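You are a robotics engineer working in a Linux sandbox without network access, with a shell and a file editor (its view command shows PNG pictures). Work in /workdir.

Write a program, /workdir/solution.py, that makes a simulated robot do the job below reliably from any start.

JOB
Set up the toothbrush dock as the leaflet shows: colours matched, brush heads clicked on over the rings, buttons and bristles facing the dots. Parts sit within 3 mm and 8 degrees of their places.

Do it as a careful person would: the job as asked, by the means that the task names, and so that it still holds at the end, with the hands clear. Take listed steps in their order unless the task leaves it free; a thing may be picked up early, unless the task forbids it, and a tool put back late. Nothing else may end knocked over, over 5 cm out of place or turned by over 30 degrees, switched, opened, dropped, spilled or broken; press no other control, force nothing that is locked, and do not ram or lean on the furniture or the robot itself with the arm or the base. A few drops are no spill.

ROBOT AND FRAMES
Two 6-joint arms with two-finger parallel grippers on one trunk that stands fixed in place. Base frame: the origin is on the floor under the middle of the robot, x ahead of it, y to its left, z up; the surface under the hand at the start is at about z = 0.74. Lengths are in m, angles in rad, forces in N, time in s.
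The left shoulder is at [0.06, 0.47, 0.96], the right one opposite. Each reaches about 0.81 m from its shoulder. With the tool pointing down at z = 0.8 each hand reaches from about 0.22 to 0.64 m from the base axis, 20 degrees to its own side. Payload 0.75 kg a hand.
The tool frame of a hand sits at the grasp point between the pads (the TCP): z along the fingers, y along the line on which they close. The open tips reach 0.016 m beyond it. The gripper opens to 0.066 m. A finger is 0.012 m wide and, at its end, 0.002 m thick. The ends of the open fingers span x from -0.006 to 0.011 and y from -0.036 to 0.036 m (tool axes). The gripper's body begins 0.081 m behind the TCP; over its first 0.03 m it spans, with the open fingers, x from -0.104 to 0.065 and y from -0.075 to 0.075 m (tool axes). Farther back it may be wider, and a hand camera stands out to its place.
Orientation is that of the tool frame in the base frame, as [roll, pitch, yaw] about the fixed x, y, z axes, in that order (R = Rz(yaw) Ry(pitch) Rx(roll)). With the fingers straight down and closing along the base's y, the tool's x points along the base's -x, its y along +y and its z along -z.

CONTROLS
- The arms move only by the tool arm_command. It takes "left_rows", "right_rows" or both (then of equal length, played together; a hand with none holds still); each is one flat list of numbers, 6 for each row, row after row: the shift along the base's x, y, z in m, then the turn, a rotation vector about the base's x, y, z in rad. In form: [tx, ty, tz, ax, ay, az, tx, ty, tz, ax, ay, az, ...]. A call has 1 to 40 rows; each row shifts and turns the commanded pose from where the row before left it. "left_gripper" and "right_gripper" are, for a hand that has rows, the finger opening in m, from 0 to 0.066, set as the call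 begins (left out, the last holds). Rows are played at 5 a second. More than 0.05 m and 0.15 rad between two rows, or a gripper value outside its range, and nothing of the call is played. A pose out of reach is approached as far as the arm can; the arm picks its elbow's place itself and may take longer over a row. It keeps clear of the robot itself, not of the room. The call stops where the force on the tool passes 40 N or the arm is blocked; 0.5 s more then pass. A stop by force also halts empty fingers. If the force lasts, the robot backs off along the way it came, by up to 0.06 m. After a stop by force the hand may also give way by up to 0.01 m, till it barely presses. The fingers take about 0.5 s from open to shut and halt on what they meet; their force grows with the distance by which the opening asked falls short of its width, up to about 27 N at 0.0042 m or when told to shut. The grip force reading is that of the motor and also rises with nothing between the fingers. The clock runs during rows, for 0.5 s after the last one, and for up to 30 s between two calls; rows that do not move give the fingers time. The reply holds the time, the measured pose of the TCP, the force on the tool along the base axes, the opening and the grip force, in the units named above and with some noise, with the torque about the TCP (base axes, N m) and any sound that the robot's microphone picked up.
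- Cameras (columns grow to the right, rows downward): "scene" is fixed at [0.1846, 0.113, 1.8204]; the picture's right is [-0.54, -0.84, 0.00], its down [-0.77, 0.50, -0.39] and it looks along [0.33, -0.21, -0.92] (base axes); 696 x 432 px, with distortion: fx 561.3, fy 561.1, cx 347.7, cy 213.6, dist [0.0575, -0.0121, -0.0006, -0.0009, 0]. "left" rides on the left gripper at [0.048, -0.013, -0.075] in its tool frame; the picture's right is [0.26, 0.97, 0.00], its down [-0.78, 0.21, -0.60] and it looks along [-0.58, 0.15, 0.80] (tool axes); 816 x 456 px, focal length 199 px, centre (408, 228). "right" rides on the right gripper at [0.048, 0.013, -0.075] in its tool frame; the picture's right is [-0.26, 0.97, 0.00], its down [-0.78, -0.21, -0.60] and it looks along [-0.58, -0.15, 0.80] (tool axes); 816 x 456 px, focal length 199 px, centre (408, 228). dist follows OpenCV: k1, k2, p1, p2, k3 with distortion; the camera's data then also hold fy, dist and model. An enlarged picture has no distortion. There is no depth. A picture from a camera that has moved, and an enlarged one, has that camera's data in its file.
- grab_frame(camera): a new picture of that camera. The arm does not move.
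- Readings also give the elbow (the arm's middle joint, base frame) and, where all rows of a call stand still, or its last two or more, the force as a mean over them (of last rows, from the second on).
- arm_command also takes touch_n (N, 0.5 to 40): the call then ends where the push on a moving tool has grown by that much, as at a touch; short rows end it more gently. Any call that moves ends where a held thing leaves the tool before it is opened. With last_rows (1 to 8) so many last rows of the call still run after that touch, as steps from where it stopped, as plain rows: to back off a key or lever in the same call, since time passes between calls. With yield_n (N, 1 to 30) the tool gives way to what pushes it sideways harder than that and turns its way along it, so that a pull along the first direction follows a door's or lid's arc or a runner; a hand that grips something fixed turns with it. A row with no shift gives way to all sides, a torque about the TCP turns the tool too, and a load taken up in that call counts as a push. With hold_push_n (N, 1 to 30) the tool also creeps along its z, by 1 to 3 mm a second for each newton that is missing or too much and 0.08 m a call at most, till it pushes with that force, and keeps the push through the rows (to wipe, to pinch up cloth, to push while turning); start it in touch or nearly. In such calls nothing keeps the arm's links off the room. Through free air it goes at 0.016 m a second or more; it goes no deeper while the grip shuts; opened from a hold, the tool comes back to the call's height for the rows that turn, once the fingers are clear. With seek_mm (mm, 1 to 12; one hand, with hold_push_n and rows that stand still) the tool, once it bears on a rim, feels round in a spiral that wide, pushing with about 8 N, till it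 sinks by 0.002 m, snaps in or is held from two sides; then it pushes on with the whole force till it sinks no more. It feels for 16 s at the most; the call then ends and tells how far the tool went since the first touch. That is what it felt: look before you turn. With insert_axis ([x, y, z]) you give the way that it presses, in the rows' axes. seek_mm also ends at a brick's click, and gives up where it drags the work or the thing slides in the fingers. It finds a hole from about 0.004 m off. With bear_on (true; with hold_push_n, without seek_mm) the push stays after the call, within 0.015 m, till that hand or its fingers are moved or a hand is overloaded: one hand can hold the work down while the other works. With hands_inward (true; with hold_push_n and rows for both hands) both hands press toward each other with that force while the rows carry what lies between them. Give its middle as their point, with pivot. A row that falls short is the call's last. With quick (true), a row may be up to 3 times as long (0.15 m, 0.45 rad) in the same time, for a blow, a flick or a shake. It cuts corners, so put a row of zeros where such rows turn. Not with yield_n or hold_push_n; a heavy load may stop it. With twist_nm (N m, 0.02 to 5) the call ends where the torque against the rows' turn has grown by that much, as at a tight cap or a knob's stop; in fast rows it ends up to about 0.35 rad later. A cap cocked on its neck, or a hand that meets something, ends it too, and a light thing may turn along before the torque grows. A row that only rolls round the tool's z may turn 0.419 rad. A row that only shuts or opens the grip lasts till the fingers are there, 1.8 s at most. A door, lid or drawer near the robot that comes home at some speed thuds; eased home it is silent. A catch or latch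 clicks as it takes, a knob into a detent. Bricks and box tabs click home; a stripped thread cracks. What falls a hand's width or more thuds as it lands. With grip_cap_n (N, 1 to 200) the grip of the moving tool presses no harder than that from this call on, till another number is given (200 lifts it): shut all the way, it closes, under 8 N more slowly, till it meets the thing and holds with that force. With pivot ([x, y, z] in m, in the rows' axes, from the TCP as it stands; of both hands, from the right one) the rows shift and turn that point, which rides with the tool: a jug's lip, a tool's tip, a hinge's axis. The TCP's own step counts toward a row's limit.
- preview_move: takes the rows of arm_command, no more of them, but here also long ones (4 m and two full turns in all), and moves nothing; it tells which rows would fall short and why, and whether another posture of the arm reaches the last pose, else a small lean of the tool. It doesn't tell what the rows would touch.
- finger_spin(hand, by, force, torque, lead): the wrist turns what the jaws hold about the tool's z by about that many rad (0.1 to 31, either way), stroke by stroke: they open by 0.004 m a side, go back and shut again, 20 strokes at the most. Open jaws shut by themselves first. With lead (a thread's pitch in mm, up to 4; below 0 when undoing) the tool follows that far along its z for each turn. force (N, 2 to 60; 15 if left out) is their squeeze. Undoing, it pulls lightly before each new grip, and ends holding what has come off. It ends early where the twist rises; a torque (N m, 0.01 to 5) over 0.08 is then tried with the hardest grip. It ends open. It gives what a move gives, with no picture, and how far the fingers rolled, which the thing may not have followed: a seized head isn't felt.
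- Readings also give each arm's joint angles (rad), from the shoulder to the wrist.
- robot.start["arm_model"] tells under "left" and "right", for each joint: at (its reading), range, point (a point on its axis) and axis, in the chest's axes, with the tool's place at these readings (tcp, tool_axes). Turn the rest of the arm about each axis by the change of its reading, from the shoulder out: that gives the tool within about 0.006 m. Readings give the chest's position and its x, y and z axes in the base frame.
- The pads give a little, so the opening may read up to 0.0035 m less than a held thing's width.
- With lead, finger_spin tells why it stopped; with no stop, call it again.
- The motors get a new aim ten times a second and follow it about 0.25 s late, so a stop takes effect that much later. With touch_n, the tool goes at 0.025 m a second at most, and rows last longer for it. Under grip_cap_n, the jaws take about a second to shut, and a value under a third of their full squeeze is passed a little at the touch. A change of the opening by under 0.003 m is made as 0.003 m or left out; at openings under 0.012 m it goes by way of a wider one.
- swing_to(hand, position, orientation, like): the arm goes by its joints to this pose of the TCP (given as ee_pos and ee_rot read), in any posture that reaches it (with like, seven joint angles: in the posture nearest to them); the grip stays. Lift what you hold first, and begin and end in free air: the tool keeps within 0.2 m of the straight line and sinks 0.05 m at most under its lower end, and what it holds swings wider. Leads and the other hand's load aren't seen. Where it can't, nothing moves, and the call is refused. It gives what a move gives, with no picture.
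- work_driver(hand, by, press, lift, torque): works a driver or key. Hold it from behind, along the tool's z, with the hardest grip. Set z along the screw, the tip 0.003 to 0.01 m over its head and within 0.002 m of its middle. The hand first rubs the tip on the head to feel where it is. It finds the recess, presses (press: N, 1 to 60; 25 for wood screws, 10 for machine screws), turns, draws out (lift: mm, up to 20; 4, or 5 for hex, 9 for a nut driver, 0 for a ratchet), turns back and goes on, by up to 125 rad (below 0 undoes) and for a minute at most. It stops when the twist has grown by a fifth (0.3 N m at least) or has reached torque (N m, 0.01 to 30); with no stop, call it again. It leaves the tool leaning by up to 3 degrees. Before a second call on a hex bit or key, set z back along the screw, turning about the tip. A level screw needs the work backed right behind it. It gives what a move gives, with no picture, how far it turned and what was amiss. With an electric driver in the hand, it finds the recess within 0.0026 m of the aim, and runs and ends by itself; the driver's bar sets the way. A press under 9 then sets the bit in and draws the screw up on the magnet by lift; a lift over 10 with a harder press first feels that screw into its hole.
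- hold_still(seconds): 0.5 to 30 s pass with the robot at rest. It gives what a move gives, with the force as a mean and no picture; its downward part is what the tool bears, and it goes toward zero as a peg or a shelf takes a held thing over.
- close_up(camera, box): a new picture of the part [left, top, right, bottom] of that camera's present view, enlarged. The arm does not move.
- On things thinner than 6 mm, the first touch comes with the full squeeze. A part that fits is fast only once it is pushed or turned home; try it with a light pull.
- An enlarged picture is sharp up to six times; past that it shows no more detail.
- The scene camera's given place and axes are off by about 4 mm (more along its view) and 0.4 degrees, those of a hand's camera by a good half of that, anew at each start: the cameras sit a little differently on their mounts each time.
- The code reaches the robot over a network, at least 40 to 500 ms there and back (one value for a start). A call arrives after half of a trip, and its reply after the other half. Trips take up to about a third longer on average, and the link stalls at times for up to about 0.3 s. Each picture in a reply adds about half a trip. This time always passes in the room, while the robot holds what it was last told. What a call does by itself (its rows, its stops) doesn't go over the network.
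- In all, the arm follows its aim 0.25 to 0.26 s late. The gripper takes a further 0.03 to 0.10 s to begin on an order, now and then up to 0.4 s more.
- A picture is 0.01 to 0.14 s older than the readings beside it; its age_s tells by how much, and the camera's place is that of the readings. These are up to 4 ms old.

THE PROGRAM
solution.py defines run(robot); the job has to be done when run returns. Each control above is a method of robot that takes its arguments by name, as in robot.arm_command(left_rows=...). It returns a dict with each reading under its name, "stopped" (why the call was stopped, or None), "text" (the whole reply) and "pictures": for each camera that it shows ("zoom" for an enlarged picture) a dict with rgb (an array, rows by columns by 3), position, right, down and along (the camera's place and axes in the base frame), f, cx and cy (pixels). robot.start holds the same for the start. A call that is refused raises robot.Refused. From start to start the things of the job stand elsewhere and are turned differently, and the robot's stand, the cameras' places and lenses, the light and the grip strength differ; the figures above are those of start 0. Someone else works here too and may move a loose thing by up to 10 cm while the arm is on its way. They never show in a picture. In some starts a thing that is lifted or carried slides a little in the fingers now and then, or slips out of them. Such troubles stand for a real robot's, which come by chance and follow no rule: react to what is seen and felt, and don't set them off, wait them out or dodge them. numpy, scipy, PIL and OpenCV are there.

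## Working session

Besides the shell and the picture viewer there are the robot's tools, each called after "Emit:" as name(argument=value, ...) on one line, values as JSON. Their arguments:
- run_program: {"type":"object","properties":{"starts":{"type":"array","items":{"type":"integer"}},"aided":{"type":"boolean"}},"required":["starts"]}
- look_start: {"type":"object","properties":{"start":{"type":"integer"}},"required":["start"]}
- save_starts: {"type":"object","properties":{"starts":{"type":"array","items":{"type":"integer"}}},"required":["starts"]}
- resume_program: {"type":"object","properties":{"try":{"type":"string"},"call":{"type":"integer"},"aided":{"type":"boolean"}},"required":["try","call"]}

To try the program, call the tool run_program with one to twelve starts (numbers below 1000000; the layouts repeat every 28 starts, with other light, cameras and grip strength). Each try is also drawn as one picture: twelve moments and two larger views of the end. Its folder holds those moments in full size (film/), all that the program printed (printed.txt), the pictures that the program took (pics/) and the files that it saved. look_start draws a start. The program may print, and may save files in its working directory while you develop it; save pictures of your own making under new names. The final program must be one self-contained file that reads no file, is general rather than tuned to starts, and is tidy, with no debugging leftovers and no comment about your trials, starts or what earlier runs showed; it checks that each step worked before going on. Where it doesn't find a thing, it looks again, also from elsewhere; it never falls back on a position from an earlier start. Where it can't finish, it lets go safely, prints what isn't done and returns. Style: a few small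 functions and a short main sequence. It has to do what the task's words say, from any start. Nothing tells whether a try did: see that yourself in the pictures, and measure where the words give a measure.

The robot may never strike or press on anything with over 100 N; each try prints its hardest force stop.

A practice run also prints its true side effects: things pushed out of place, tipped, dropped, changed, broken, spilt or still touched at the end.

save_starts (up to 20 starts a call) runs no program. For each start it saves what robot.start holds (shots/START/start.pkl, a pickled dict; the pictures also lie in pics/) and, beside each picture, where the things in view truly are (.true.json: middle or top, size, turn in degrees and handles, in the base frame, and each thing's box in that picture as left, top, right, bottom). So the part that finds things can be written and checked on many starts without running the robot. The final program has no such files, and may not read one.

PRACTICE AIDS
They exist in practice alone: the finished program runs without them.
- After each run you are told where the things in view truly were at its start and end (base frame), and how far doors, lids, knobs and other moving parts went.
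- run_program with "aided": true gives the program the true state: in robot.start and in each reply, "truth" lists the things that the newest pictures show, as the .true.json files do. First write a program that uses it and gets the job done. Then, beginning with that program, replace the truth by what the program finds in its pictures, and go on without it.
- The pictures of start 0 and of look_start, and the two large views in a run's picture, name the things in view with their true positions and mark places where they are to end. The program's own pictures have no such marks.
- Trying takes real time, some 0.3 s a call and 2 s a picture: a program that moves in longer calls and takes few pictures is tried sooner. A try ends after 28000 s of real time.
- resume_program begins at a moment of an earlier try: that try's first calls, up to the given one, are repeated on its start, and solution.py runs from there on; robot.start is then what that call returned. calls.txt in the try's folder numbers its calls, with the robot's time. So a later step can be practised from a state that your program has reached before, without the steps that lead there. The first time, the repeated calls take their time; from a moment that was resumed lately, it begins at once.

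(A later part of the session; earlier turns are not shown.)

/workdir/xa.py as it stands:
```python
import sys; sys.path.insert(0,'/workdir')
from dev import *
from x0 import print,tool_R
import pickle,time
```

```bash
cd /workdir && cat src/g_plan.py src/h_move.py
```

```text
# ---------------------------------------------------------------- planning

LEANS = np.array([-20, 0, 15, 30, 40, 50, 62, 75, 90]) * DEG
TURNS = np.arange(24) * 15 * DEG
BACK_OFF, LIFT, HOVER = 0.045, 0.03, 0.008
NO_WAY, DETOUR = 1e3, 9


def downward(azimuth, lean):
    """Orientation of a tool that points down, leaning toward an azimuth, its camera on the lower side."""
    return about(2, azimuth) @ about(1, -np.asarray(lean)) @ np.diag([-1.0, 1, -1])


class Grasps:
    """The ways to hold a part: tool poses in its frame (kinds x turns about its axis), with widths and costs.

    If the part is being held, the last kind is that hold."""

    def __init__(self, part):
        kinds = []
        for height, width, depth, turns, cost in part.grips:
            pad = np.array([3.5, 0, 15.5 - depth]) * MM
            for lean in LEANS:
                R = downward(0, lean)
                tips = (np.array([[-1.9, 0, 15.5], [8.1, 0, 15.5]]) * MM - pad) @ R[2]
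                allowed = np.isin(np.arange(0, 360, 15), turns)
                kinds.append((pose(max(height * MM, 0.9 * MM - tips.min()) * UP - R @ pad, R), width * MM,
                              np.where(allowed, cost + 1.5 * (lean < 10 * DEG), NO_WAY)))
        if isinstance(part.carrier, Arm):
            kinds.append((inv(part.place), part.carrier.width + 1.5 * MM, np.zeros(len(TURNS))))
        first, self.widths, self.costs = map(np.array, zip(*kinds))
        self.poses = np.array([pose(turn=UP * turn) for turn in TURNS]) @ first[:, None]
        for k in range(len(part.grips) * len(LEANS)):
            behind_pads = np.array([ball for ball in hand_balls(self.widths[k]) if ball[2] < -5 * MM])
            gaps = part.shape.distance(np.array([apply(G, behind_pads[:, :3]) for G in self.poses[k]])) - behind_pads[:, 3]
            self.costs[k] += NO_WAY * (gaps.min(1) < 0)
        for failed in part.failed:
            self.costs += 4 * (norm((self.poses - failed)[..., :3, :3].reshape(self.costs.shape + (9,))) < 0.6)


def wrists(tools):
    return tools[..., :3, 3] - HAND * tools[..., :3, 2]


def strain(arm, tools):
    """A cost that grows as the arm nears the end of its reach, of a joint's range, or a straight wrist."""
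    q, stretch = backward(arm.shoulder, tools), norm(wrists(tools) - arm.shoulder)
    spare = np.minimum(q - JOINT_LOW, JOINT_HIGH - q)[..., [0, 1, 3, 4, 5]].min(-1)
    cost = (np.maximum(stretch - 0.575, 0) / 0.012) ** 2 + (np.maximum(0.45 - spare, 0) / 0.25) ** 2
    return np.where((stretch > 0.598) | (spare < 0.1), NO_WAY, cost + 0.3 * q[..., 3] ** 2)


def spheres(arm, tools, balls):
    """Middles and radii of the balls that ride on these tool poses, with those of the forearm."""
    P = np.einsum("...ij,nj->...ni", tools[..., :3, :3], balls[:, :3]) + tools[..., None, :3, 3]
    q = backward(arm.shoulder, tools)
    along = (about(2, q[..., 0]) @ about(1, q[..., 1] + q[..., 2] - np.pi / 2))[..., None, :, 0]
    forearm = wrists(tools)[..., None, :] - along * np.array([0.05, 0.1, 0.16, 0.22])[:, None]
    return np.concatenate([P, forearm], -2), np.r_[balls[:, 3], [0.04] * 4]


def clearance(P, radii, obstacles, enough=0.03):
    """The least gap between spheres and (shape, pose) obstacles."""
    least = np.full(P.shape[:-1], enough)
    for shape, T in obstacles:
        B = np.array(shape.blocks)
        low, high = np.c_[B[:, :2] - B[:, 2:4], B[:, 5]].min(0), np.c_[B[:, :2] + B[:, 2:4], B[:, 6]].max(0)
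        local = apply(inv(T), P)
        near = (np.abs(local - (low + high) / 2) - (high - low) / 2).max(-1) < enough + radii
        least[near] = np.minimum(least[near], shape.distance(local[near]) - np.broadcast_to(radii, near.shape)[near])
    return least.min(-1)


def rate(world, arm, part, grasps, T, lift, quick=False):
    """For each grasp of a part at pose T: the cost of taking or leaving it there, and the best opening."""
    G = grasps.poses
    tools = T @ G
    cost = np.max([strain(arm, x) for x in (tools, pose(UP * lift) @ tools, tools @ pose(-UP * BACK_OFF))], 0)
    cost += np.where(np.abs(tools[..., 2, 1]) > 0.72, NO_WAY, (tools[..., 2, 1] / 0.2) ** 2)
    foot = np.einsum("...ji,...j->...i", G[..., :3, :3], -G[..., :3, 3]) - arm.mount[:3, 3]
    cost += (np.maximum(np.arctan2(foot[..., 0], foot[..., 2]) / DEG - 3, 0) / 5) ** 2
    cost += ((np.arccos(np.clip(-tools[..., 2, 2], -1, 1)) - 25 * DEG) / (30 * DEG)) ** 2
    opening = np.zeros(cost.shape)
    others = world.obstacles(skip=part)
    for width in () if quick else set(grasps.widths):
        ok = (cost < NO_WAY) & (grasps.widths == width)[:, None]
        if not ok.any():
            continue
        way_in = np.array([tools[ok] @ pose(-UP * d) for d in np.linspace(0, BACK_OFF, 5)])
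        way_up = np.array([pose(UP * d) @ tools[ok] for d in np.linspace(0, lift, 3)])
        held = clearance(*spheres(arm, way_up, hand_balls(width)), others).min(0)
        openings = np.minimum(width + np.array([20, 13, 8]) * MM, OPEN)
        gaps = []
        for wide in openings:
            P, radii = spheres(arm, way_in, hand_balls(wide))
            gaps.append(np.minimum(clearance(P, radii, others + [(part.shape, T)]).min(0), held))
        room = np.max(gaps, 0)
        low = (P[0, ..., 2] - radii).min(-1) < min(apply(T, part.shape.points())[:, 2].min(), TABLE + DOCK_FLOOR) - 0.5 * MM
        cost[ok] += NO_WAY * (low | (room < -1.5 * MM)) + (np.maximum(9 * MM - room, 0) / (3.5 * MM)) ** 2
        cost[ok] += np.maximum(1.5 * MM - room, 0) / (0.05 * MM)
        cost[ok] += (world.unseen(P, radii).max(0) / 0.012) ** 2
        opening[ok] = openings[np.argmax(gaps, 0)]
    return cost, opening


def push_cost(arm, tools):
    """Where a part is pressed on, the wrist should bear little of that and the elbow should be well bent."""
    q = backward(arm.shoulder, tools)
    forearm = (about(2, q[..., 0]) @ about(1, q[..., 1] + q[..., 2] - np.pi / 2))[..., 0]
    torque = np.cross(tools[..., :3, 2], UP)
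    stretched = np.maximum(norm(wrists(tools) - arm.shoulder) - 0.55, 0)
    return ((torque * forearm).sum(-1) / 0.5) ** 2 + (norm(torque) / 0.6) ** 2 + (stretched / 0.025) ** 2


def joined(take, leave):
    """The summed costs of all grasps, for each turn that the part makes between the two (turn x kind x turn)."""
    steps = np.arange(len(TURNS))
    return take + np.moveaxis(leave[..., (steps[:, None] + steps) % len(TURNS)], -2, 0)


class Move:
    """The cheapest of some carries by one arm, to a seat or to a spot on the way."""

    def __init__(self, arm, part, seat, grasps, costs, take, leave):
        turn, kind, at = np.unravel_index(costs.argmin(), costs.shape)
        self.cost, self.arm, self.part, self.seat = costs.min(), arm, part, seat
        self.grasp, self.width, self.turn = grasps.poses[kind, at], grasps.widths[kind], pose(turn=UP * TURNS[turn])
        self.take_opening, self.leave_opening = take[kind, at], leave[kind, (at + turn) % len(TURNS)]

    @property
    def goal(self):
        return self.seat.T @ self.turn


def carries(world, seat, part):
    """Yields the best carries straight to the seat, then a list of those to free spots from which it can be reached."""
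    grasps = Grasps(part)
    takes, leaves = {}, {}
    for arm in world.arms:
        if isinstance(part.carrier, Arm):
            cost = np.full(grasps.costs.shape, NO_WAY)
            cost[-1, 0] *= arm is not part.carrier
            takes[arm] = cost, cost
        else:
            cost, opening = rate(world, arm, part, grasps, part.T, LIFT)
            takes[arm] = cost + grasps.costs, opening
        cost, opening = rate(world, arm, part, grasps, shifted(seat.T, UP * 4 * MM), seat.depth + HOVER)
        leaves[arm] = cost + (part.kind == "head") * push_cost(arm, seat.T @ grasps.poses), opening
    yield [Move(arm, part, seat, grasps, joined(takes[arm][0], leaves[arm][0])[:1 if part.keyed else None], takes[arm][1], leaves[arm][1])
           for arm in world.arms]

    def by_way_of(spot, quick):
        rests = {arm: rate(world, arm, part, grasps, spot.T, HOVER, quick) for arm in world.arms}
        onward = np.min([joined(leaves[arm][0] + grasps.costs, rests[arm][0]).min((1, 2)) for arm in world.arms], 0)
        onward = DETOUR + (onward[:, None, None] if part.keyed else onward.min())
        return min((Move(arm, part, spot, grasps, joined(takes[arm][0], rests[arm][0]) + onward, takes[arm][1], rests[arm][1])
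                    for arm in world.arms), key=lambda move: move.cost)

    spots = sorted(world.free_spots(part), key=lambda spot: by_way_of(spot, True).cost)
    yield [by_way_of(spot, False) for spot in spots[:15:3]]


def on_shaft(world, part):
    """Whether this is a head that sits on a shaft, so that lifting it would take the handle along."""
    steps = [gap(seat.T, part.T) for seat in world.seats if part.kind == "head" and part in seat.parts and seat.base.carrier]
    return any(norm(step[:2]) < 6 * MM and step[2] < 13 * MM for step in steps)


def plan(world, seat, parts):
    """The best carry of one of these parts toward a seat."""
    offers = [carries(world, seat, part) for part in parts]
    moves = [move for offer in offers for move in next(offer)]
    if min(move.cost for move in moves) > DETOUR + 3 and not on_shaft(world, parts[0]):
        moves += [move for offer in offers for move in next(offer)]
    return min(moves, key=lambda move: move.cost)


# ---------------------------------------------------------------- moving

def hand_and_load(arm, opening=0):
    balls = hand_balls(max(arm.width, opening))
    if arm.load:
        load = arm.load.shape.balls()
        balls = np.r_[balls, np.c_[apply(arm.load.place, load[:, :3]), load[:, 3]]]
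    return balls


def room(world, arm, tools, balls):
    """The least gap, up to 3 cm, that the hand has at these poses."""
    P, radii = spheres(arm, tools, balls)
    above = (P[..., 2] - radii).min(-1) - TABLE
    return np.min([clearance(P, radii, world.obstacles(skip=arm.load)), above, 0.03 - world.unseen(P, radii)], 0)


def travel(world, arm, goal, opening=None):
    """Takes the hand and its load to a pose: up and back as far as needed, across, and down again."""
    balls = hand_and_load(arm, opening or 0)

    def gaps(path):
        return room(world, arm, forward(arm.shoulder, path), balls)

    def ways_out(T):
        """Straight ways from T to places with more room, each with its cost and the room at its end."""
        home = unit((arm.shoulder - T[:3, 3]) * [1, 1, 0])
        for up in (0, 0.03, 0.06, 0.1, 0.14, 0.19):
            for back in (0 * UP, -0.05 * T[:3, 2], 0.05 * home, 0.11 * home):
                shift = UP * up + back
                if not shift.any() or strain(arm, shifted(T, shift)) < NO_WAY:
                    path = np.r_[[arm.joints(T)], arm.line(T, shifted(T, shift), 0.016)]
                    free = gaps(path)
                    yield norm(shift) + 60 * max(min(free[0], 0.012) - MM - free.min(), 0), path, free[-1]

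    outs, ins = list(ways_out(arm.T)), list(ways_out(goal))
    pairs = [(a[0] + b[0] + 20 * max(0.025 - min(a[2], b[2]), 0), a, b) for a in outs for b in ins]
    best, route = np.inf, None
    for bound, a, b in sorted(pairs, key=lambda pair: pair[0]):
        if bound >= best:
            break
        rows = int(np.abs((b[1][-1] - a[1][-1]) / JOINT_STEP).max()) + 2
        across = np.linspace(a[1][-1], b[1][-1], 2 * rows + 1)
        cost = a[0] + b[0] + 20 * max(0.025 - gaps(across).min(), 0)
        if cost < best:
            best, route = cost, np.r_[a[1][1:], across[2::2], b[1][-2::-1]]
    arm.follow(route, opening)


def park(world, arm):
    """Takes a hand up and to its own side, out of the other's way."""
    goal = pose((0.32, arm.shoulder[1], 1.05), downward(0, 20 * DEG))
    if norm(gap(arm.T, goal)[:3]) > 0.05:
        travel(world, arm, goal)


def make_way(world, arm):
    park(world, world.arms[1 - world.arms.index(arm)])


def viewpoint(world, arm, point, distance, azimuth, lean):
    """The cost and tool pose of the best view of a point from about this distance and direction."""
    azimuths, leans, scales = np.meshgrid(TURNS, np.arange(-15, 61, 7.5) * DEG, (0.85, 1, 1.2, 1.45))
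    tools = np.zeros(leans.shape + (4, 4))
    tools[..., :3, :3], tools[..., 3, 3] = downward(azimuths, leans), 1
    sight = arm.mount[:3, 3] + distance * scales[..., None] * unit(np.array([-0.12, 0, 1]))
    tools[..., :3, 3] = point - np.einsum("...ij,...j->...i", tools[..., :3, :3], sight)
    cost = strain(arm, tools) + (wrap(azimuths - azimuth) / 0.4) ** 2 + ((leans - lean) / 0.2) ** 2 + (np.log(scales) / 0.25) ** 2
    best = np.argsort(cost, axis=None)[:200]
    tools, cost = tools.reshape(-1, 4, 4)[best], cost.ravel()[best]
    cost += ((0.03 - room(world, arm, tools, hand_and_load(arm))) / 0.004) ** 2
    return cost.min(), tools[cost.argmin()]


def bearing(arm, point):
    return np.arctan2(*(point - arm.shoulder)[1::-1])


def peer(world, arms, point, distance, turn=0.0, lean=0.0, azimuth=None):
    """Aims the camera of the best placed of some arms at a point. turn counts from the arm's own direction."""
    views = {arm: viewpoint(world, arm, point, distance, bearing(arm, point) + turn if azimuth is None else azimuth, lean)
             for arm in arms}
    arm = min(views, key=lambda arm: views[arm][0])
    make_way(world, arm)
    if views[arm][0] < NO_WAY:
        travel(world, arm, views[arm][1])
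    return arm
```

```bash
cd /workdir && cat src/j_work.py src/z_main.py
```

```text
# ---------------------------------------------------------------- picking

def refind(world, arm, part, reach):
    """Measures a part again in a close-up before the fingers close on it."""
    view, before = world.look(arm, apply(part.T, part.shape.points(reach * MM / 2))), part.T
    T, found = track(view, part, reach, spread_of(4, 3, 0.02, 0.03) if tilt_of(part.T) < 0.2 else spread_of(4, 3, 0.05, 0.05))
    if found < 0.4:
        raise Lost(part)
    if part.keyed and found < 0.7:
        turned, lead = best_of(view, part.shape, rolls(T), spread_of(4, 3, 0.02, 0.3))
        if lead > 25 and norm(gap(T, turned)[3:]) > 30 * DEG and share(view, part.shape, turned) > found + 0.1:
            T = turned
    part.put(faced(view, part, T, before)[0] if part.kind == "handle" else T)
    if part.keyed and norm(gap(before, part.T)[3:]) > 20 * DEG:
        raise Retry("the " + part.name + " faces another way")


def check_rims(world, move):
    """Measures again a tray whose rim is close to the fingers' way, and gives up the grasp if it has become too tight."""
    def free(tray):
        return clearance(*spheres(move.arm, move.part.T @ move.grasp, hand_balls(move.take_opening)), [(tray.shape, tray.T)])

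    for tray in world.trays:
        if tray.T is not None and free(tray) < 0.012:
            level = apply(move.part.T, move.part.shape.points())[:, 2].min() - world.floor(move.part.T[:3, 3])
            tray.put(upright((*tray.T[:2, 3], TABLE + np.clip(level, -4 * MM, 4 * MM)), yaw_of(tray.T)))
            around = [tray.T @ pose((x * MM, y * MM, 0)) for x in (-6, 6) for y in (-6, 6)]
            T, found = track(world.look(move.arm), tray, 9, spread_of(5, 0.5, 0.003, 0.01), around)
            print("rim %.1f" % (free(tray) * 1e3))
            tray.put(T if found > 0.45 else tray.T)
            print("rim now %.1f" % (free(tray) * 1e3))
            if free(tray) < (2.5 - len(move.part.failed)) * MM:
                raise Retry("the tray's rim is in the way")


def reach_for(world, move):
    """Brings the open fingers round a part, looking again and again on the way."""
    arm, part = move.arm, move.part
    for back in (0.11, BACK_OFF):
        stop = part.T @ move.grasp @ pose(-UP * back)
        if back == BACK_OFF or (strain(arm, stop) < 3 and room(world, arm, stop, hand_balls(OPEN)) > 0.015):
            travel(world, arm, stop, move.take_opening)
            refind(world, arm, part, 12)
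    check_rims(world, move)
    for back in (0.02, 0):
        arm.glide(part.T @ move.grasp @ pose(-UP * back), 0.008)
        refind(world, arm, part, 5)
    for enough in (1.3, 1.3, 1.6, 2, 2.5, min(2 + len(part.failed), 6)):
        miss = gap(arm.T, part.T @ move.grasp)[:3]
        print("pick miss", miss * 1e3)
        if norm(miss) < enough * MM:
            return
        arm.glide(shifted(arm.T, 0.7 * miss), 0.005, touching=miss[2] < -3 * MM)
    raise Retry("the fingers did not get round the " + part.name)


def pick(world, move):
    """Closes the fingers on a part and lifts it."""
    arm, part = move.arm, move.part
    part.failed.append(move.grasp)
    part.clicked &= on_shaft(world, part)
    make_way(world, arm)
    reach_for(world, move)
    arm.grip(0, part.squeeze)
    print("width", arm.width * 1e3, move.width * 1e3)
    if not -4.5 * MM < arm.width - move.width < 2 * MM:
        arm.grip(move.take_opening)
        raise Retry("the fingers did not close on the " + part.name)
    part.failed.pop()
    arm.load = part
    part.put(shifted(part.T, -arm.T[:3, 1] * apply(inv(arm.T) @ part.T, UP * move.grasp[2, 3])[1]), arm)
    if not on_shaft(world, part):
        arm.glide(shifted(arm.T, UP * LIFT), 0.006)
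    check_load(world, arm)


def check_load(world, arm):
    """Measures how the part now sits in the fingers, where it may have slid down or swung. Returns whether it has."""
    part, before, pads = arm.load, arm.load.T, arm.T @ pose((3.5 * MM, 0, 9 * MM))
    slides = [shifted(before, -UP * drop) for drop in np.arange(0, min(0.8 * part.shape.middle[2], 0.035), 0.008)]
    slides += [shifted(before, UP * 0.008)] * on_shaft(world, part)
    swings = [pads @ pose(turn=(0, swing * DEG, 0)) @ inv(pads) @ T for T in slides[::2] for swing in range(-100, 101, 10)]
    for others, spread in ((slides, spread_of(3, 3, 0.04, 0.03)), (swings, spread_of(5, 5, 0.1, 0.1))):
        view = world.look(arm, np.concatenate([apply(T, part.shape.points(5 * MM)) for T in others]))
        T, found = track(view, part, 4, spread, others[1:])
        if found > 0.45:
            part.put(T, arm)
            break
    step = gap(before, part.T)
    return norm(step[:3]) > 5 * MM or norm(step[3:]) > 6 * DEG


def check_turn(world, arm, head):
    """Measures in a close-up of its bristles how a head is turned about its axis. Returns by how much that is new."""
    shape, points, turns = head.shape, head.shape.points(4 * MM), np.arange(-44, 45, 2) * DEG
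    view = world.look(arm, apply(head.T, points[points[:, 2] > 0.054]))
    view.blockers, reach = [], pixels(view, shape, head.T, 2.5 * MM)
    fits = [fit(view, shape, best_shift(view, shape, T, reach), spread_of(0.7, 1, 0.02, 1e-4), COARSE[1:], T)
            for T in head.T @ np.array([pose(turn=UP * turn) for turn in turns])]
    scores = gaussian_filter1d([support(view, shape, T) @ [1.5, -0.5] for T in fits], 1)
    turn = turns[np.argmax(scores - 10 * np.abs(turns))] * (scores.max() - np.median(scores) > 12)
    head.put(head.T @ pose(turn=UP * turn), head.carrier)
    print("turn %.0f prom %.0f top %.0f" % (turn / DEG, scores.max() - np.median(scores), scores.max()))
    note(view, head, head.T, 0, 0, 0, 0, 0)
    return abs(turn)


# ---------------------------------------------------------------- placing

def offset(move):
    """Shift and turn of the carried part from its goal."""
    return gap(move.goal, move.part.T)


def check_base(world, arm, base, near):
    """Measures again a handle, or the dock near a pose, unless it is out of sight. A handle keeps the dock's turn."""
    if base is None:
        return
    close = apply(near, np.r_[np.eye(3), -np.eye(3)] * 0.055) if base is world.dock else apply(base.T, base.shape.points(5 * MM))
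    for around in (close, None):
        view = world.look(arm, around)
        T, found = track(view, base, 9, spread_of(4, 4, 0.015, 0.02))
        in_sight = len(view.outline(base.shape, T)[0]) > 25
        if in_sight and found > 0.42:
            return base.put(T @ upright(0 * UP, (yaw_of(world.dock.T) - yaw_of(T)) * (base is not world.dock)), base.carrier)
    if in_sight:
        raise Lost(base)


def sight(world, move):
    """Measures the carried part and its base from one place."""
    if check_load(world, move.arm):
        raise Retry("the " + move.part.name + " has slid in the fingers")
    check_base(world, move.arm, move.seat.base, move.goal)


def steer(move, height, aside=0, touching=False):
    """Brings the carried part to a height over its goal, and most of the way to it sideways."""
    miss = UP * height + aside - offset(move)[:3]
    move.arm.glide(shifted(move.arm.T, miss * [0.7, 0.7, 1]), 0.005, touching=touching)
    print("  h %.1f" % (height * 1e3), offset(move) * 1e3, move.arm.reply[move.arm.side + "_wrist_force"])


def lower(move, start, aside):
    """Lowers the carried part in short steps until it bears on something, lining it up just over the entry."""
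    entry, stride = move.seat.entry, 3.2 * MM
    heights = entry + 1.5 * MM - stride * np.arange(-8, 12)
    for height in heights[(heights < start - MM) & (heights > (-4.5 if move.seat.base else -12) * MM)]:
        for _ in range(5 if move.seat.base and entry < height < entry + stride else 1):
            if offset(move)[2] < min(height, entry - 1.5 * MM):
                break
            steer(move, height, aside, touching=height < entry)
            if norm((offset(move)[:3] - aside)[:2]) < 0.7 * MM:
                break
        if height < entry and offset(move)[2] > height + 4.5 * MM:
            return


def insert(world, move):
    """Carries the part over its seat and lowers it in, feeling round where it catches on a rim."""
    arm, part, seat = move.arm, move.part, move.seat
    travel(world, arm, shifted(move.goal, UP * (seat.depth + 0.02)) @ inv(part.place))
    if part.kind == "head":
        check_load(world, arm)
        check_turn(world, arm, part)
    sight(world, move)
    height = seat.depth + 0.006
    for attempt in range(9):
        arm.glide(shifted(move.goal, UP * (height + 0.005)) @ inv(part.place), 0.006)
        aside = 0.5 * MM * (attempt // 2) * np.array([np.cos(2.4 * attempt), np.sin(2.4 * attempt), 0])
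        steer(move, height, aside)
        sight(world, move)
        lower(move, height, aside)
        sight(world, move)
        print("attempt", attempt, part.name, offset(move) * 1e3)
        if offset(move)[2] < 5.3 * MM or on_shaft(world, part):
            return
        height = max(offset(move)[2], seat.entry) + 0.005
        arm.glide(shifted(arm.T, UP * (height - offset(move)[2])), 0.005)
    raise Retry("the " + part.name + " does not go in")


def line_up(world, move):
    """Turns a head on its shaft until its bristles face the dot. While it is held by the neck, the fingers hide them."""
    arm, part, shaft = move.arm, move.part, move.seat.T
    for _ in range(4):
        if part.grips is not NECK_GRIPS and check_turn(world, arm, part) > 11 * DEG:
            raise Retry("the head has turned in the fingers")
        print("line up", offset(move) * 1e3)
        if abs(offset(move)[5]) < 3 * DEG:
            return
        arm.glide(shaft @ pose(turn=-UP * offset(move)[5]) @ inv(shaft) @ arm.T, 0.005, touching=True)


def press(move):
    """Pushes a head home, straight and ever harder, until it snaps or the fingers slide."""
    arm, part = move.arm, move.part
    q, bias = arm.joints(shifted(move.goal, UP * 3 * MM) @ inv(part.place)), np.zeros(6)
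    with suppress(Retry):
        for force in np.arange(10, 50, 3):
            if part.clicked or offset(move)[2] < -4 * MM:
                return
            arm.send([arm.aim_for(q - arm.offset, arm.yielding(part.T[:3, 3], -UP * force) + bias)] * 2)
            print("  F", force, offset(move) * 1e3, arm.reply[arm.side + "_wrist_force"])
            miss = gap(part.T, move.goal) * [1, 1, 0, 1, 1, 1]
            bias += 0.5 * np.linalg.solve(jacobian(arm.shoulder, arm.q, part.place[:3, 3]), miss)


def click_on(world, move):
    """Sets a head on its shaft and presses it on. It has clicked if that was heard, or if it is home after a firm second press.

    For that second press it is taken by its neck, where the fingers bear on its shoulder."""
    arm, part = move.arm, move.part
    if not on_shaft(world, part):
        insert(world, move)
    line_up(world, move)
    press(move)
    if not part.clicked and part.grips is NECK_GRIPS:
        arm.relax()
        sight(world, move)
        part.clicked |= offset(move)[2] < 1.2 * MM
    part.grips = COLLAR_GRIPS if part.clicked else NECK_GRIPS


def let_go(arm, opening):
    """Eases off, opens the fingers and backs away along them."""
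    arm.relax()
    if arm.load:
        arm.load.put(arm.load.T)
        arm.load = None
    arm.grip(opening)
    arm.glide(arm.T @ pose(-UP * BACK_OFF), 0.008)


def check_seat(world, move):
    """Looks whether the part that was let go has stayed where it belongs. A head that has clicked can only be turned wrongly."""
    arm, part, seat = move.arm, move.part, move.seat
    part.put(move.goal, seat.base)
    with suppress(Lost):
        check_base(world, arm, seat.base, move.goal)
    view = world.look(arm, apply(part.T, part.shape.points(6 * MM)))
    T, found = track(view, part, 6, spread_of(2, 3, 0.01, 0.005) if on_shaft(world, part) else spread_of(3, 3, 0.04, 0.05))
    part.put(part.T if found < 0.35 else faced(view, part, T, T)[0] if part.kind == "handle" else T)
    if found < 0.35 and not part.clicked:
        raise Lost(part)
    if part.kind == "head":
        check_turn(world, arm, part)
    miss = gap(move.goal, part.T)
    print("placed", part.name, seat.name, "%.2f" % found, miss * 1e3)
    astray = not part.clicked and (norm(miss[:3]) > 3 * MM or norm(miss[3:5]) > 7 * DEG)
    turned = part.keyed and abs(miss[5]) > (5 + len(part.failed) / 2) * DEG
    if seat.base is not None and (astray or turned):
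        part.failed.append(move.grasp)
        raise Retry("the " + part.name + " does not sit right")


def place(world, move):
    """Seats the carried part, or stands it on a spot."""
    part, seat = move.part, move.seat
    clicks = part.kind == "head" and seat.base is not None
    (click_on if clicks else insert)(world, move)
    let_go(move.arm, move.leave_opening)
    check_seat(world, move)
    if clicks and not part.clicked:
        raise Retry("the head did not click on")
    if seat.base is not None:
        seat.fill(part, move.goal)


def set_down(world, arm):
    """Lays or stands what a hand holds on a free spot, in whatever way it can, and lets go."""
    part, tools = arm.load, []
    if on_shaft(world, part):
        return let_go(arm, 0.028)
    for spot in world.free_spots(part):
        for R in downward(bearing(arm, spot.T[:3, 3]), LEANS):
            T = pose(turn=R) @ part.place
            foot = np.r_[apply(T, part.shape.middle)[:2], apply(T, part.shape.points())[:, 2].min() - MM]
            tools.append(pose(spot.T[:3, 3] - foot, R))
    tools = np.array(tools)
    free = np.minimum(room(world, arm, tools, hand_balls(arm.width + 0.016)) + 0.01, room(world, arm, shifted(tools, UP * 0.012), hand_and_load(arm)))
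    tilt = np.arccos(np.abs((tools @ part.place)[:, 2, 2]))
    goal = tools[(strain(arm, tools) + 400 * np.maximum(0.012 - free, 0) + 5 * np.sin(2 * tilt)).argmin()]
    travel(world, arm, shifted(goal, UP * 0.03))
    arm.glide(goal, 0.005)
    world.lost[part] = part.T
    let_go(arm, arm.width + 0.016)


def carry(world, seat):
    """Takes a part to a seat, or to a free spot on the way there. Returns whether the seat is filled."""
    if seat.part is None and not any(arm.load for arm in world.arms):
        loose = [part for part in seat.parts if part.carrier is None]
        move = plan(world, seat, [part for part in loose if on_shaft(world, part)] or loose)
        print(">>", seat.name, move.arm.side, "%.1f" % move.cost, move.seat.name, move.grasp[:3, 3] * 1e3, "lean %.0f" % (np.arccos(-move.grasp[2, 2]) / DEG))
        if move.cost >= NO_WAY:
            raise Lost(move.part)
        pick(world, move)
    for arm in world.arms:
        if arm.load:
            move = plan(world, seat, [arm.load])
            print("  >", "%.1f" % move.cost, move.seat.name)
            place(world, move) if move.cost < NO_WAY else set_down(world, arm)
    return seat.part is not None


# ---------------------------------------------------------------- troubles

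def relocate(world, thing, last):
    """Finds a thing that was last seen at a pose: first in a seat close by, else anywhere."""
    for arm in world.arms:
        park(world, arm)
    world.high = max([HIGH] + [apply(part.T, part.shape.points())[:, 2].max() + 0.015 for part in world.things
                               if thing is world.dock and not isinstance(part.carrier, Arm)])
    places = [seat.T for seat in world.seats if thing in seat.parts and seat.part is None and seat.T is not None] or [last]
    thing.put(next((T for T in places if norm((T - last)[:2, 3]) < 0.02), None))
    if thing.T is not None:
        confirm(world, thing)
    search(world, [thing], last[:3, 3])


def recover(world):
    """Finds out what the hands still hold, lifts it clear, and looks for what has moved or fallen."""
    for arm in world.arms:
        if arm.load:
            part = arm.load
            with suppress(Retry):
                arm.grip(0, part.squeeze)
            if arm.width < 4 * MM:
                part.put(part.T)
                arm.load, world.lost[part] = None, part.T
            if room(world, arm, arm.T, hand_and_load(arm)) < 0.015 and not (arm.load and on_shaft(world, part)):
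                arm.glide(shifted(arm.T, UP * 0.04), 0.006)
    for thing, last in list(world.lost.items()):
        relocate(world, thing, last)
        del world.lost[thing]


def persist(world, action, *details):
    """Repeats an action until it reports success, with a recovery before each new try."""
    for _ in range(14):
        try:
            recover(world)
            if action(world, *details):
                return
        except (Retry, world.robot.Refused) as trouble:
            print("Trying again:", trouble)
            if isinstance(trouble, Lost):
                thing = trouble.thing if trouble.thing.carrier is None else world.dock
                world.lost[thing] = thing.T
    raise Failure("too many tries")


# ---------------------------------------------------------------- the job

def assemble(world):
    """Fills the seats step by step as the leaflet has them, in each step the far ones first."""
    for step in world.steps:
        for seat in sorted(step, key=lambda seat: -norm(seat.T[:3, 3] - world.arms[1].shoulder)):
            persist(world, carry, seat)


def withdraw(world):
    """Puts down whatever is still held and takes the hands clear."""
    for arm in world.arms:
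        with suppress(Retry):
            if arm.load:
                set_down(world, arm)
    for arm in world.arms:
        with suppress(Retry):
            park(world, arm)


def run(robot):
    world = World(robot)
    try:
        persist(world, calibrate)
        persist(world, survey)
        persist(world, bring_near)
        assemble(world)
    except Failure as failure:
        print("Stopped:", failure)
    withdraw(world)
    missing = [seat.name for seat in world.seats if seat.part is None]
    print("Not in place: " + ", ".join(missing) if missing else "The dock is set up.")
```

```bash
cd /workdir && cat src/e_arm.py src/f_world.py src/k_dock.py
```

```text
# ---------------------------------------------------------------- arms

UPPER_ARM, FOREARM, HAND = np.array([0.06, 0.0, 0.3]), 0.3, 0.1998
TOOL_AXES = np.array([[0, 0, 1], [0, 1, 0], [-1, 0, 0]], float)
JOINT_LOW = np.array([-3.05, -1.81, 0.04, -3.05, 0.0, -3.05])
JOINT_HIGH = np.array([3.05, 1.22, 3.1, 3.05, 2.19, 3.05])
STIFFNESS = np.array([200, 290, 350, 70, 200, 70])
JOINT_STEP = np.array([0.06, 0.06, 0.07, 0.11, 0.11, 0.13])
OPEN = 0.066


def about(axis, angle):
    """Rotation matrices about the x, y or z axis (0, 1, 2)."""
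    R = np.zeros(np.shape(angle) + (3, 3))
    i, j = (axis + 1) % 3, (axis + 2) % 3
    R[..., axis, axis] = 1
    R[..., i, i] = R[..., j, j] = np.cos(angle)
    R[..., j, i], R[..., i, j] = np.sin(angle), -np.sin(angle)
    return R


def forward(shoulder, q):
    """Tool poses for joint angles (... x 6)."""
    q = np.moveaxis(np.asarray(q, float), -1, 0)
    upper = about(2, q[0]) @ about(1, q[1])
    fore = upper @ about(1, q[2] - np.pi / 2)
    T = np.zeros(q.shape[1:] + (4, 4))
    T[..., :3, :3] = fore @ about(0, q[3]) @ about(1, q[4]) @ about(0, q[5]) @ TOOL_AXES
    T[..., :3, 3] = shoulder + upper @ UPPER_ARM + FOREARM * fore[..., 0] + HAND * T[..., :3, 2]
    T[..., 3, 3] = 1
    return T


def backward(shoulder, T):
    """Joint angles for tool poses; out of reach the elbow comes out straight."""
    w = T[..., :3, 3] - HAND * T[..., :3, 2] - shoulder
    a, d, crook = norm(UPPER_ARM), norm(w), np.arctan2(UPPER_ARM[0], UPPER_ARM[2])
    elbow = np.arccos(np.clip((d ** 2 - a ** 2 - FOREARM ** 2) / (2 * a * FOREARM), -1, 1))
    lean = np.arccos(w[..., 2] / d) - np.arctan2(FOREARM * np.sin(elbow), a + FOREARM * np.cos(elbow))
    q = [np.arctan2(w[..., 1], w[..., 0]), lean - crook, elbow + crook]
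    M = np.swapaxes(about(2, q[0]) @ about(1, q[1] + q[2] - np.pi / 2), -1, -2) @ T[..., :3, :3] @ TOOL_AXES.T
    return np.stack(q + [np.arctan2(M[..., 1, 0], -M[..., 2, 0]), np.arccos(np.clip(M[..., 0, 0], -1, 1)),
                         np.arctan2(M[..., 0, 1], M[..., 0, 2])], -1)


def jacobian(shoulder, q, point=(0, 0, 0)):
    """How a point of the tool shifts, and the tool turns, with each joint."""
    T = forward(shoulder, q + np.r_[np.zeros((1, 6)), np.eye(6) * 1e-5]) @ pose(point)
    return np.array([gap(T[0], B) for B in T[1:]]).T / 1e-5


def friction(q):
    """For each joint: how far its aim must be set off against gravity, and its dead band to either side."""
    elbow = UPPER_ARM[0] * np.cos(q[1]) + UPPER_ARM[2] * np.sin(q[1])
    fore = FOREARM * np.sin(q[1] + q[2])
    hand = 0.09 * (np.sin(q[1] + q[2]) * np.cos(q[4]) + np.cos(q[1] + q[2]) * np.sin(q[4]) * np.cos(q[3]))
    on_elbow = 9.8 * fore + 6.4 * hand
    on_shoulder = 17.2 * elbow + on_elbow
    sag = np.array([0, -3.7 * on_shoulder, -3.0 * on_elbow, 0, 0, 0])
    return sag * 1e-3, np.array([2.0, 7 + 2.1 * on_shoulder, 2.3 * on_elbow, 1.5, 1.5, 1.5]) * 1e-3


def camera_pose(picture):
    axes = np.array([picture["right"], picture["down"], picture["along"]], float).T
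    return pose(picture["position"], Rotation.from_matrix(axes).as_matrix())


class Retry(Exception):
    """A step did not work out; look again and plan anew."""


class Lost(Retry):
    """A thing is not where it was."""

    def __init__(self, thing):
        super().__init__("the " + thing.name + " is not where it was")
        self.thing = thing


class Failure(Exception):
    """The job cannot be carried on."""


class Arm:
    """One arm, driven by its joints' true angles: the readings plus the offsets that the camera has shown."""

    def __init__(self, robot, side):
        self.robot, self.side = robot, side
        start = robot.start
        self.shoulder = np.add(start["chest position"], np.array(start["arm_model"][side]["point"][1]) @ start["chest axes"])
        self.offset, self.slack = np.zeros(6), np.zeros(6)
        self.load = None
        self.take(start)
        self.aim = self.aim_for(self.read, self.slack)
        self.mount = self.given_mount = inv(self.T) @ camera_pose(start["pictures"][side])
        self.lens = start["pictures"][side]

    def take(self, reply):
        read = pose(reply[self.side + "_ee_pos"], Rotation.from_euler("xyz", reply[self.side + "_ee_rot"]).as_matrix())
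        self.read, self.width = backward(self.shoulder, read), reply[self.side + "_grip_width"]
        self.reply = reply
        if self.load and self.load.kind == "head" and "heard: snap" in reply["text"]:
            self.load.clicked = True

    @property
    def q(self):
        return self.read + self.offset

    @property
    def T(self):
        """The tool's pose."""
        return forward(self.shoulder, self.q)

    def joints(self, T):
        return backward(self.shoulder, T)

    def aim_for(self, read, slack):
        return forward(self.shoulder, read + friction(read)[0] + slack)

    def send(self, aims, opening=None, **options):
        """Plays the rows that lead from the present aim through these."""
        rows = []
        for aim in aims:
            step = gap(self.aim, aim)
            n = int(max(norm(step[:3]) / 0.049, norm(step[3:]) / 0.148)) + 1
            rows, self.aim = rows + [step / n] * n, aim
        if opening is not None:
            options[self.side + "_gripper"] = float(np.clip(opening, 0, OPEN))
        for i in range(0, len(rows), 40):
            self.take(self.robot.arm_command(**{self.side + "_rows": np.ravel(rows[i:i + 40]).tolist()}, **options))
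            if self.reply["stopped"]:
                self.aim = forward(self.shoulder, self.read)
                raise Retry(self.reply["stopped"])

    def relax(self):
        """Takes back whatever push the arm is making."""
        self.slack = np.zeros(6)
        self.send([self.aim_for(self.read, 0)])

    def grip(self, opening, squeeze=200):
        self.send([self.aim], opening, grip_cap_n=squeeze)

    def follow(self, path, opening=None, extra=0, touching=False):
        """Moves through a list of joint angles, one a row, with the aims set ahead by the joints' friction.

        What is then still missing is put down to friction, unless the tool may be touching something."""
        begin, read, slack, aims = self.read, self.read, self.slack, []
        for q in path:
            step = q - self.offset - read
            slack = np.where(np.abs(step) > 4e-4, np.sign(step) * friction(read + step)[1], slack)
            if not aims and len(path) > 1 and not touching:
                aims.append(self.aim_for(read, slack))
            read = read + step
            aims.append(self.aim_for(read, slack + extra))
        self.send(aims, opening)
        band = friction(self.read)[1]
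        went = (np.abs(self.read - begin) > 4e-3) & (np.abs(slack) > 0.99 * friction(read)[1]) & (slack * (self.read - begin) > 0)
        self.slack = np.where(went, np.sign(slack) * band, np.clip(slack + read - self.read, -band, band))
        if not touching:
            self.aim = self.aim_for(self.read, self.slack)

    def line(self, start, goal, step):
        """Joint angles along a straight line of the tool."""
        way = gap(start, goal)
        n = int(max(norm(way[:3]) / step, norm(way[3:]) / (5 * step))) + 1
        return self.joints(np.array([moved(start, way * (k + 1) / n) for k in range(n)]))

    def glide(self, goal, step=0.012, **options):
        self.follow(self.line(self.T, goal, step), **options)

    def yielding(self, point, force):
        """How far the soft joints give way to a force that the tool puts on this point."""
        return jacobian(self.shoulder, self.q, apply(inv(self.T), point))[:3].T @ force / STIFFNESS


# ---------------------------------------------------------------- what stands where

FAR, HIGH = 0.67, TABLE + 0.165


def white_of(rgb):
    """The colour cast of the brightest pixels that are not clipped."""
    pixels = rgb.reshape(-1, 3).astype(float)
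    pixels = pixels[pixels.max(1) < 250]
    cast = np.median(pixels[pixels.min(1) >= np.percentile(pixels.min(1), 85)], 0)
    return cast / cast.mean()


class World:
    """The arms and all that is known about the things on the table."""

    def __init__(self, robot):
        self.robot = robot
        self.arms = [Arm(robot, side) for side in ("left", "right")]
        self.white = {arm: white_of(arm.lens["rgb"]) for arm in self.arms}
        self.dock = Thing("dock", dock_shape(), standing(120))
        self.trays = [Thing("tray", tray_shape(), standing(45, np.pi)) for _ in range(2)]
        self.steps = leaflet_steps(self.dock)
        self.seats = [seat for step in self.steps for seat in step]
        self.parts = list(dict.fromkeys(part for seat in self.seats for part in seat.parts))
        self.stands, self.lost, self.surveying, self.high, self.home = [], {}, True, HIGH, None

    @property
    def things(self):
        return [thing for thing in [self.dock] + self.trays + self.stands + self.parts if thing.T is not None]

    def obstacles(self, skip=None):
        return [(thing.shape, thing.T) for thing in self.things if thing is not skip]

    def look(self, arm, around=None):
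        """A view from an arm's camera: all of it, or enlarged so that it just holds these points."""
        size, zoom = np.array(arm.lens["rgb"].shape[1::-1]), 1
        if around is not None:
            q = apply(inv(arm.T @ arm.mount), around)
            uv = np.clip(q[:, :2] / np.maximum(q[:, 2:], 0.01) * arm.lens["f"] + size / 2, 0, size)
            zoom = min(6, (size / (np.ptp(uv, axis=0) + 16)).min())
        if zoom < 1.2:
            picture = self.robot.grab_frame(camera=arm.side)["pictures"][arm.side]
        else:
            half = size / zoom / 2
            middle = np.clip((uv.min(0) + uv.max(0)) / 2, half, size - half)
            box = [int(x) for x in (*(middle - half), *(middle + half))]
            picture = self.robot.close_up(camera=arm.side, box=box)["pictures"]["zoom"]
        arm.read = arm.joints(camera_pose(picture) @ inv(arm.given_mount))
        return View(picture, arm.T @ arm.mount, self.white[arm], self.obstacles() + [(finger_shape(arm.width), arm.T)])

    def floor(self, P):
        """The height of the table, tray or dock under these points."""
        height = np.full(np.shape(P)[:-1], TABLE)
        for thing, half, top in [(tray, (0.105, 0.13), TRAY_FLOOR) for tray in self.trays] + [(self.dock, (0.146, 0.042), DOCK_FLOOR)]:
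            if thing.T is not None:
                height[(np.abs(apply(inv(thing.T), P)[..., :2]) < half).all(-1)] = TABLE + top
        return height

    def unseen(self, P, radii):
        """How far spheres reach in where something may stand unseen: behind or beside the work, or low in a survey."""
        height = P[..., 2] - TABLE
        behind = P[..., 0] + radii - (FAR + 0.3 * height)
        edge = max([tray.T[1, 3] + 0.13 for tray in self.trays if tray.T is not None] + [0.36])
        beside = np.minimum(np.minimum(P[..., 1] + radii - edge, P[..., 0] + radii - 0.5), 0.15 - height + radii)
        low = (self.high - P[..., 2] + radii) * self.surveying
        return np.maximum(np.maximum(behind, beside), np.maximum(low, 0)).max(-1)

    def free_spots(self, part):
        """Places on the bare table or a tray with room around them."""
        P = np.stack(np.meshgrid(np.arange(0.34, 0.63, 0.035), np.arange(-0.35, 0.36, 0.035), TABLE), -1).reshape(-1, 3)
        P[:, 2] = self.floor(P)
        P = P[P[:, 2] < TABLE + DOCK_FLOOR / 2]
        room = clearance(P[:, None] + UP * 0.008, np.zeros(1), self.obstacles(skip=part), 0.06)
        return [Seat("spot", None, p / MM, 4, [part]) for p in P[room >= min(part.shape.balls()[:, 3].max() + 0.022, room.max())]]


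# ---------------------------------------------------------------- bringing the dock within reach

def end_cost(world, T):
    """What it would cost to fill the far one of the end seats, with the dock at T and the brushes on it."""
    brushes, now = Thing("brushes", brushes_shape()), world.dock.T
    brushes.put(T)
    world.stands.append(brushes)
    world.dock.put(T)
    seat = max(world.steps[-1], key=lambda seat: seat.T[0, 3])
    part = seat.parts[0]
    cost = min(rate(world, arm, part, Grasps(part), shifted(seat.T, UP * 4 * MM), seat.depth + HOVER)[0].min() for arm in world.arms)
    world.dock.put(now)
    world.stands.pop()
    return cost


def nearer_places(world):
    """Yields costs and poses for the dock, a little way from where it first stood, to which it can slide freely."""
    outline, now = np.array([(x, y, 8) for x in range(-140, 141, 14) for y in (-36, 36)]) * MM, world.dock.T

    def free(T):
        return clearance(apply(T, outline), np.full(len(outline), 8 * MM), world.obstacles(skip=world.dock), 0.01)

    for angle in np.arange(90, 271, 30) * DEG:
        for turn in (-15, 0, 15):
            step = gap(now, moved(world.home, np.r_[0.035 * about(2, angle)[:, 0], UP * turn * DEG]))
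            way = [moved(now, step * share) for share in (0.3, 0.55, 0.8, 1)]
            if min(free(T) for T in way) > free(now) - MM:
                yield np.mean([min(end_cost(world, T), 60) for T in way[2:]]), way[-1]


def drags(world):
    """Yields the ways to drag the dock by one of its middle sockets: cost, arm, socket, grasp, and the hand's last pose."""
    places = list(nearer_places(world))
    for x in sorted(SOCKETS.values(), key=abs)[:3]:
        socket = Part("socket", stand_shape(17, 15, 11, 19), (), [(13, 39, 8, (0, 15, 30, 150, 165, 180, 195, 210, 330, 345), 0)])
        socket.put(world.dock.T @ pose((x * MM, 6 * MM, DOCK_FLOOR)), world.dock)
        grasps = Grasps(socket)
        for arm in world.arms:
            take = rate(world, arm, socket, grasps, socket.T, 0)[0] + grasps.costs + abs(x) / 10
            for cost, T in places:
                costs = take + strain(arm, T @ socket.place @ grasps.poses)
                grasp = grasps.poses.reshape(-1, 4, 4)[costs.argmin()]
                yield cost + 0.2 * costs.min(), arm, socket, grasp, T @ socket.place @ grasp


def pull(arm, goal):
    """Moves the tool to a pose against whatever holds it back."""
    bias = 0
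    for q in arm.line(arm.T, goal, 0.007):
        arm.send([arm.aim_for(q - arm.offset, bias)])
        bias += 0.4 * (q - arm.q)
        print("  pull", gap(goal, arm.T) * 1e3, arm.reply[arm.side + "_wrist_force"], arm.width)


def bring_near(world):
    """Draws the empty dock a little way over the table if its far seat would be hard to reach. Returns whether it can stay."""
    dock, now = world.dock, end_cost(world, world.dock.T)
    if now < 7:
        return True
    cost, arm, socket, grasp, goal = min(drags(world), key=lambda drag: drag[0], default=[NO_WAY] * 5)
    if cost > min(now - 3, 55):
        return True
    print(">> drag", now, cost, arm.side, socket.place[:3, 3] * 1e3, gap(socket.T @ grasp, goal) * 1e3, "lean %.0f" % (np.arccos(-grasp[2, 2]) / DEG))
    make_way(world, arm)
    travel(world, arm, socket.T @ grasp @ pose(-UP * BACK_OFF), 0.05)
    check_base(world, arm, dock, socket.T)
    for _ in range(2):
        arm.glide(socket.T @ grasp, 0.008)
    arm.grip(0)
    with suppress(Retry):
        if abs(arm.width - 0.032) < 6 * MM:
            pull(arm, goal)
    world.lost[dock] = arm.T @ inv(socket.place @ grasp)
    let_go(arm, 0.05)
```

```bash
cd /workdir && cat s.sh g.sh drv.py; ls runs/038_start73/pics | wc -l; ls runs/038_start73/pics | tail -30; awk '$2>1020 && $2<1130' runs/038_start73/calls.txt | awk '{printf "%s:%s:%s ", $1,$2,substr($4,1,5)}'
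```

```text
#!/bin/bash
# s.sh NNN : one summary per start
for d in runs/$1_start*; do echo "## $d $(grep -c '^attempt [1-9]' $d/out.txt) re-attempts; $(grep -E '^== checkpoint' $d/out.txt | sed -n 2p | cut -c14-); last: $(grep -E '^==' $d/out.txt | tail -2 | cut -c4- | tr '\n' ' ') $(grep -E '^(Stopped|Not in|The dock)' $d/out.txt | cut -c1-90| tr '\n' ' ')"; grep -E "^(!!|Trying|  !!.*stopped|  !!.*thud|>> drag)" $d/out.txt | grep -v "heard: snap'\] None" | cut -c1-130 | uniq -c | head -${2:-8}; done
#!/bin/bash
# g.sh run_startS : short log
grep -E "^(==|>>|!!|  !!|Trying|Stopped|Not in|The dock|placed|attempt [1-9])" runs/$1/out.txt | cut -c1-${2:-130}
exec(open('/workdir/xa.py').read()); load_src(globals()); exec(open('/workdir/xb.py').read())
RESUME=None
T0=time.time(); _persist=persist; _run=run; _World=World
def persist(w,action,*d):
    if RESUME and action in (calibrate,survey) or d and d[0].part is not None or action is bring_near and any(s.part for s in w.seats): return
    if w.home is None: w.home=w.dock.T
    _persist(w,action,*d); checkpoint(w,'%s %.0f'%(d[0].name if d else action.__name__,time.time()-T0))
def run(robot):
    import traceback
    global World
    w=restore(robot,*RESUME) if RESUME else _World(Counted(robot))
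    World=lambda r:w
    try: _run(robot); print('== END')
    except Exception: print('!! CRASH',traceback.format_exc())
660
856_right.json
856_right.png
858_zoom.json
858_zoom.png
860_zoom.json
860_zoom.png
864_zoom.json
864_zoom.png
866_zoom.json
866_zoom.png
869_zoom.json
869_zoom.png
870_zoom.json
870_zoom.png
871_right.json
871_right.png
874_zoom.json
874_zoom.png
875_zoom.json
875_zoom.png
876_right.json
876_right.png
885_zoom.json
885_zoom.png
886_right.json
886_right.png
887_right.json
887_right.png
892_zoom.json
892_zoom.png
641:1020.1:close 642:1022.1:arm_c 643:1022.3:close 644:1024.0:arm_c 645:1024.2:close 646:1025.9:arm_c 647:1027.0:arm_c 648:1029.0:arm_c 649:1029.2:close 650:1036.6:arm_c 651:1036.8:close 652:1037.4:close 653:1038.8:close 654:1039.5:close 655:1041.0:arm_c 656:1041.9:arm_c 657:1042.1:close 658:1042.8:close 659:1043.9:arm_c 660:1044.8:arm_c 661:1045.7:arm_c 662:1046.6:arm_c 663:1047.5:arm_c 664:1048.6:arm_c 665:1049.7:arm_c 666:1049.9:close 667:1050.6:close 668:1051.1:close 669:1053.5:arm_c 670:1054.5:arm_c 671:1055.6:arm_c 672:1056.7:arm_c 673:1057.8:arm_c 674:1058.9:arm_c 675:1060.0:arm_c 676:1061.1:arm_c 677:1062.0:arm_c 678:1063.1:arm_c 679:1065.2:arm_c 680:1065.4:close 681:1065.9:close 682:1066.3:close 683:1075.2:arm_c 684:1080.8:arm_c 685:1081.0:close 686:1083.4:arm_c 687:1083.6:close 688:1085.5:arm_c 689:1085.8:close 690:1087.5:arm_c 691:1087.7:close 692:1088.8:arm_c 693:1089.9:arm_c 694:1092.0:arm_c 695:1092.2:close 696:1100.7:arm_c 697:1100.8:close 698:1102.5:arm_c 699:1103.3:arm_c 700:1103.5:close 701:1104.8:arm_c 702:1105.7:arm_c 703:1106.5:arm_c 704:1107.5:arm_c 705:1108.3:arm_c 706:1109.5:arm_c 707:1109.7:close 708:1111.0:arm_c 709:1112.0:arm_c 710:1114.2:arm_c 711:1114.3:close 712:1120.3:arm_c 713:1127.9:arm_c 714:1128.1:close 
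```

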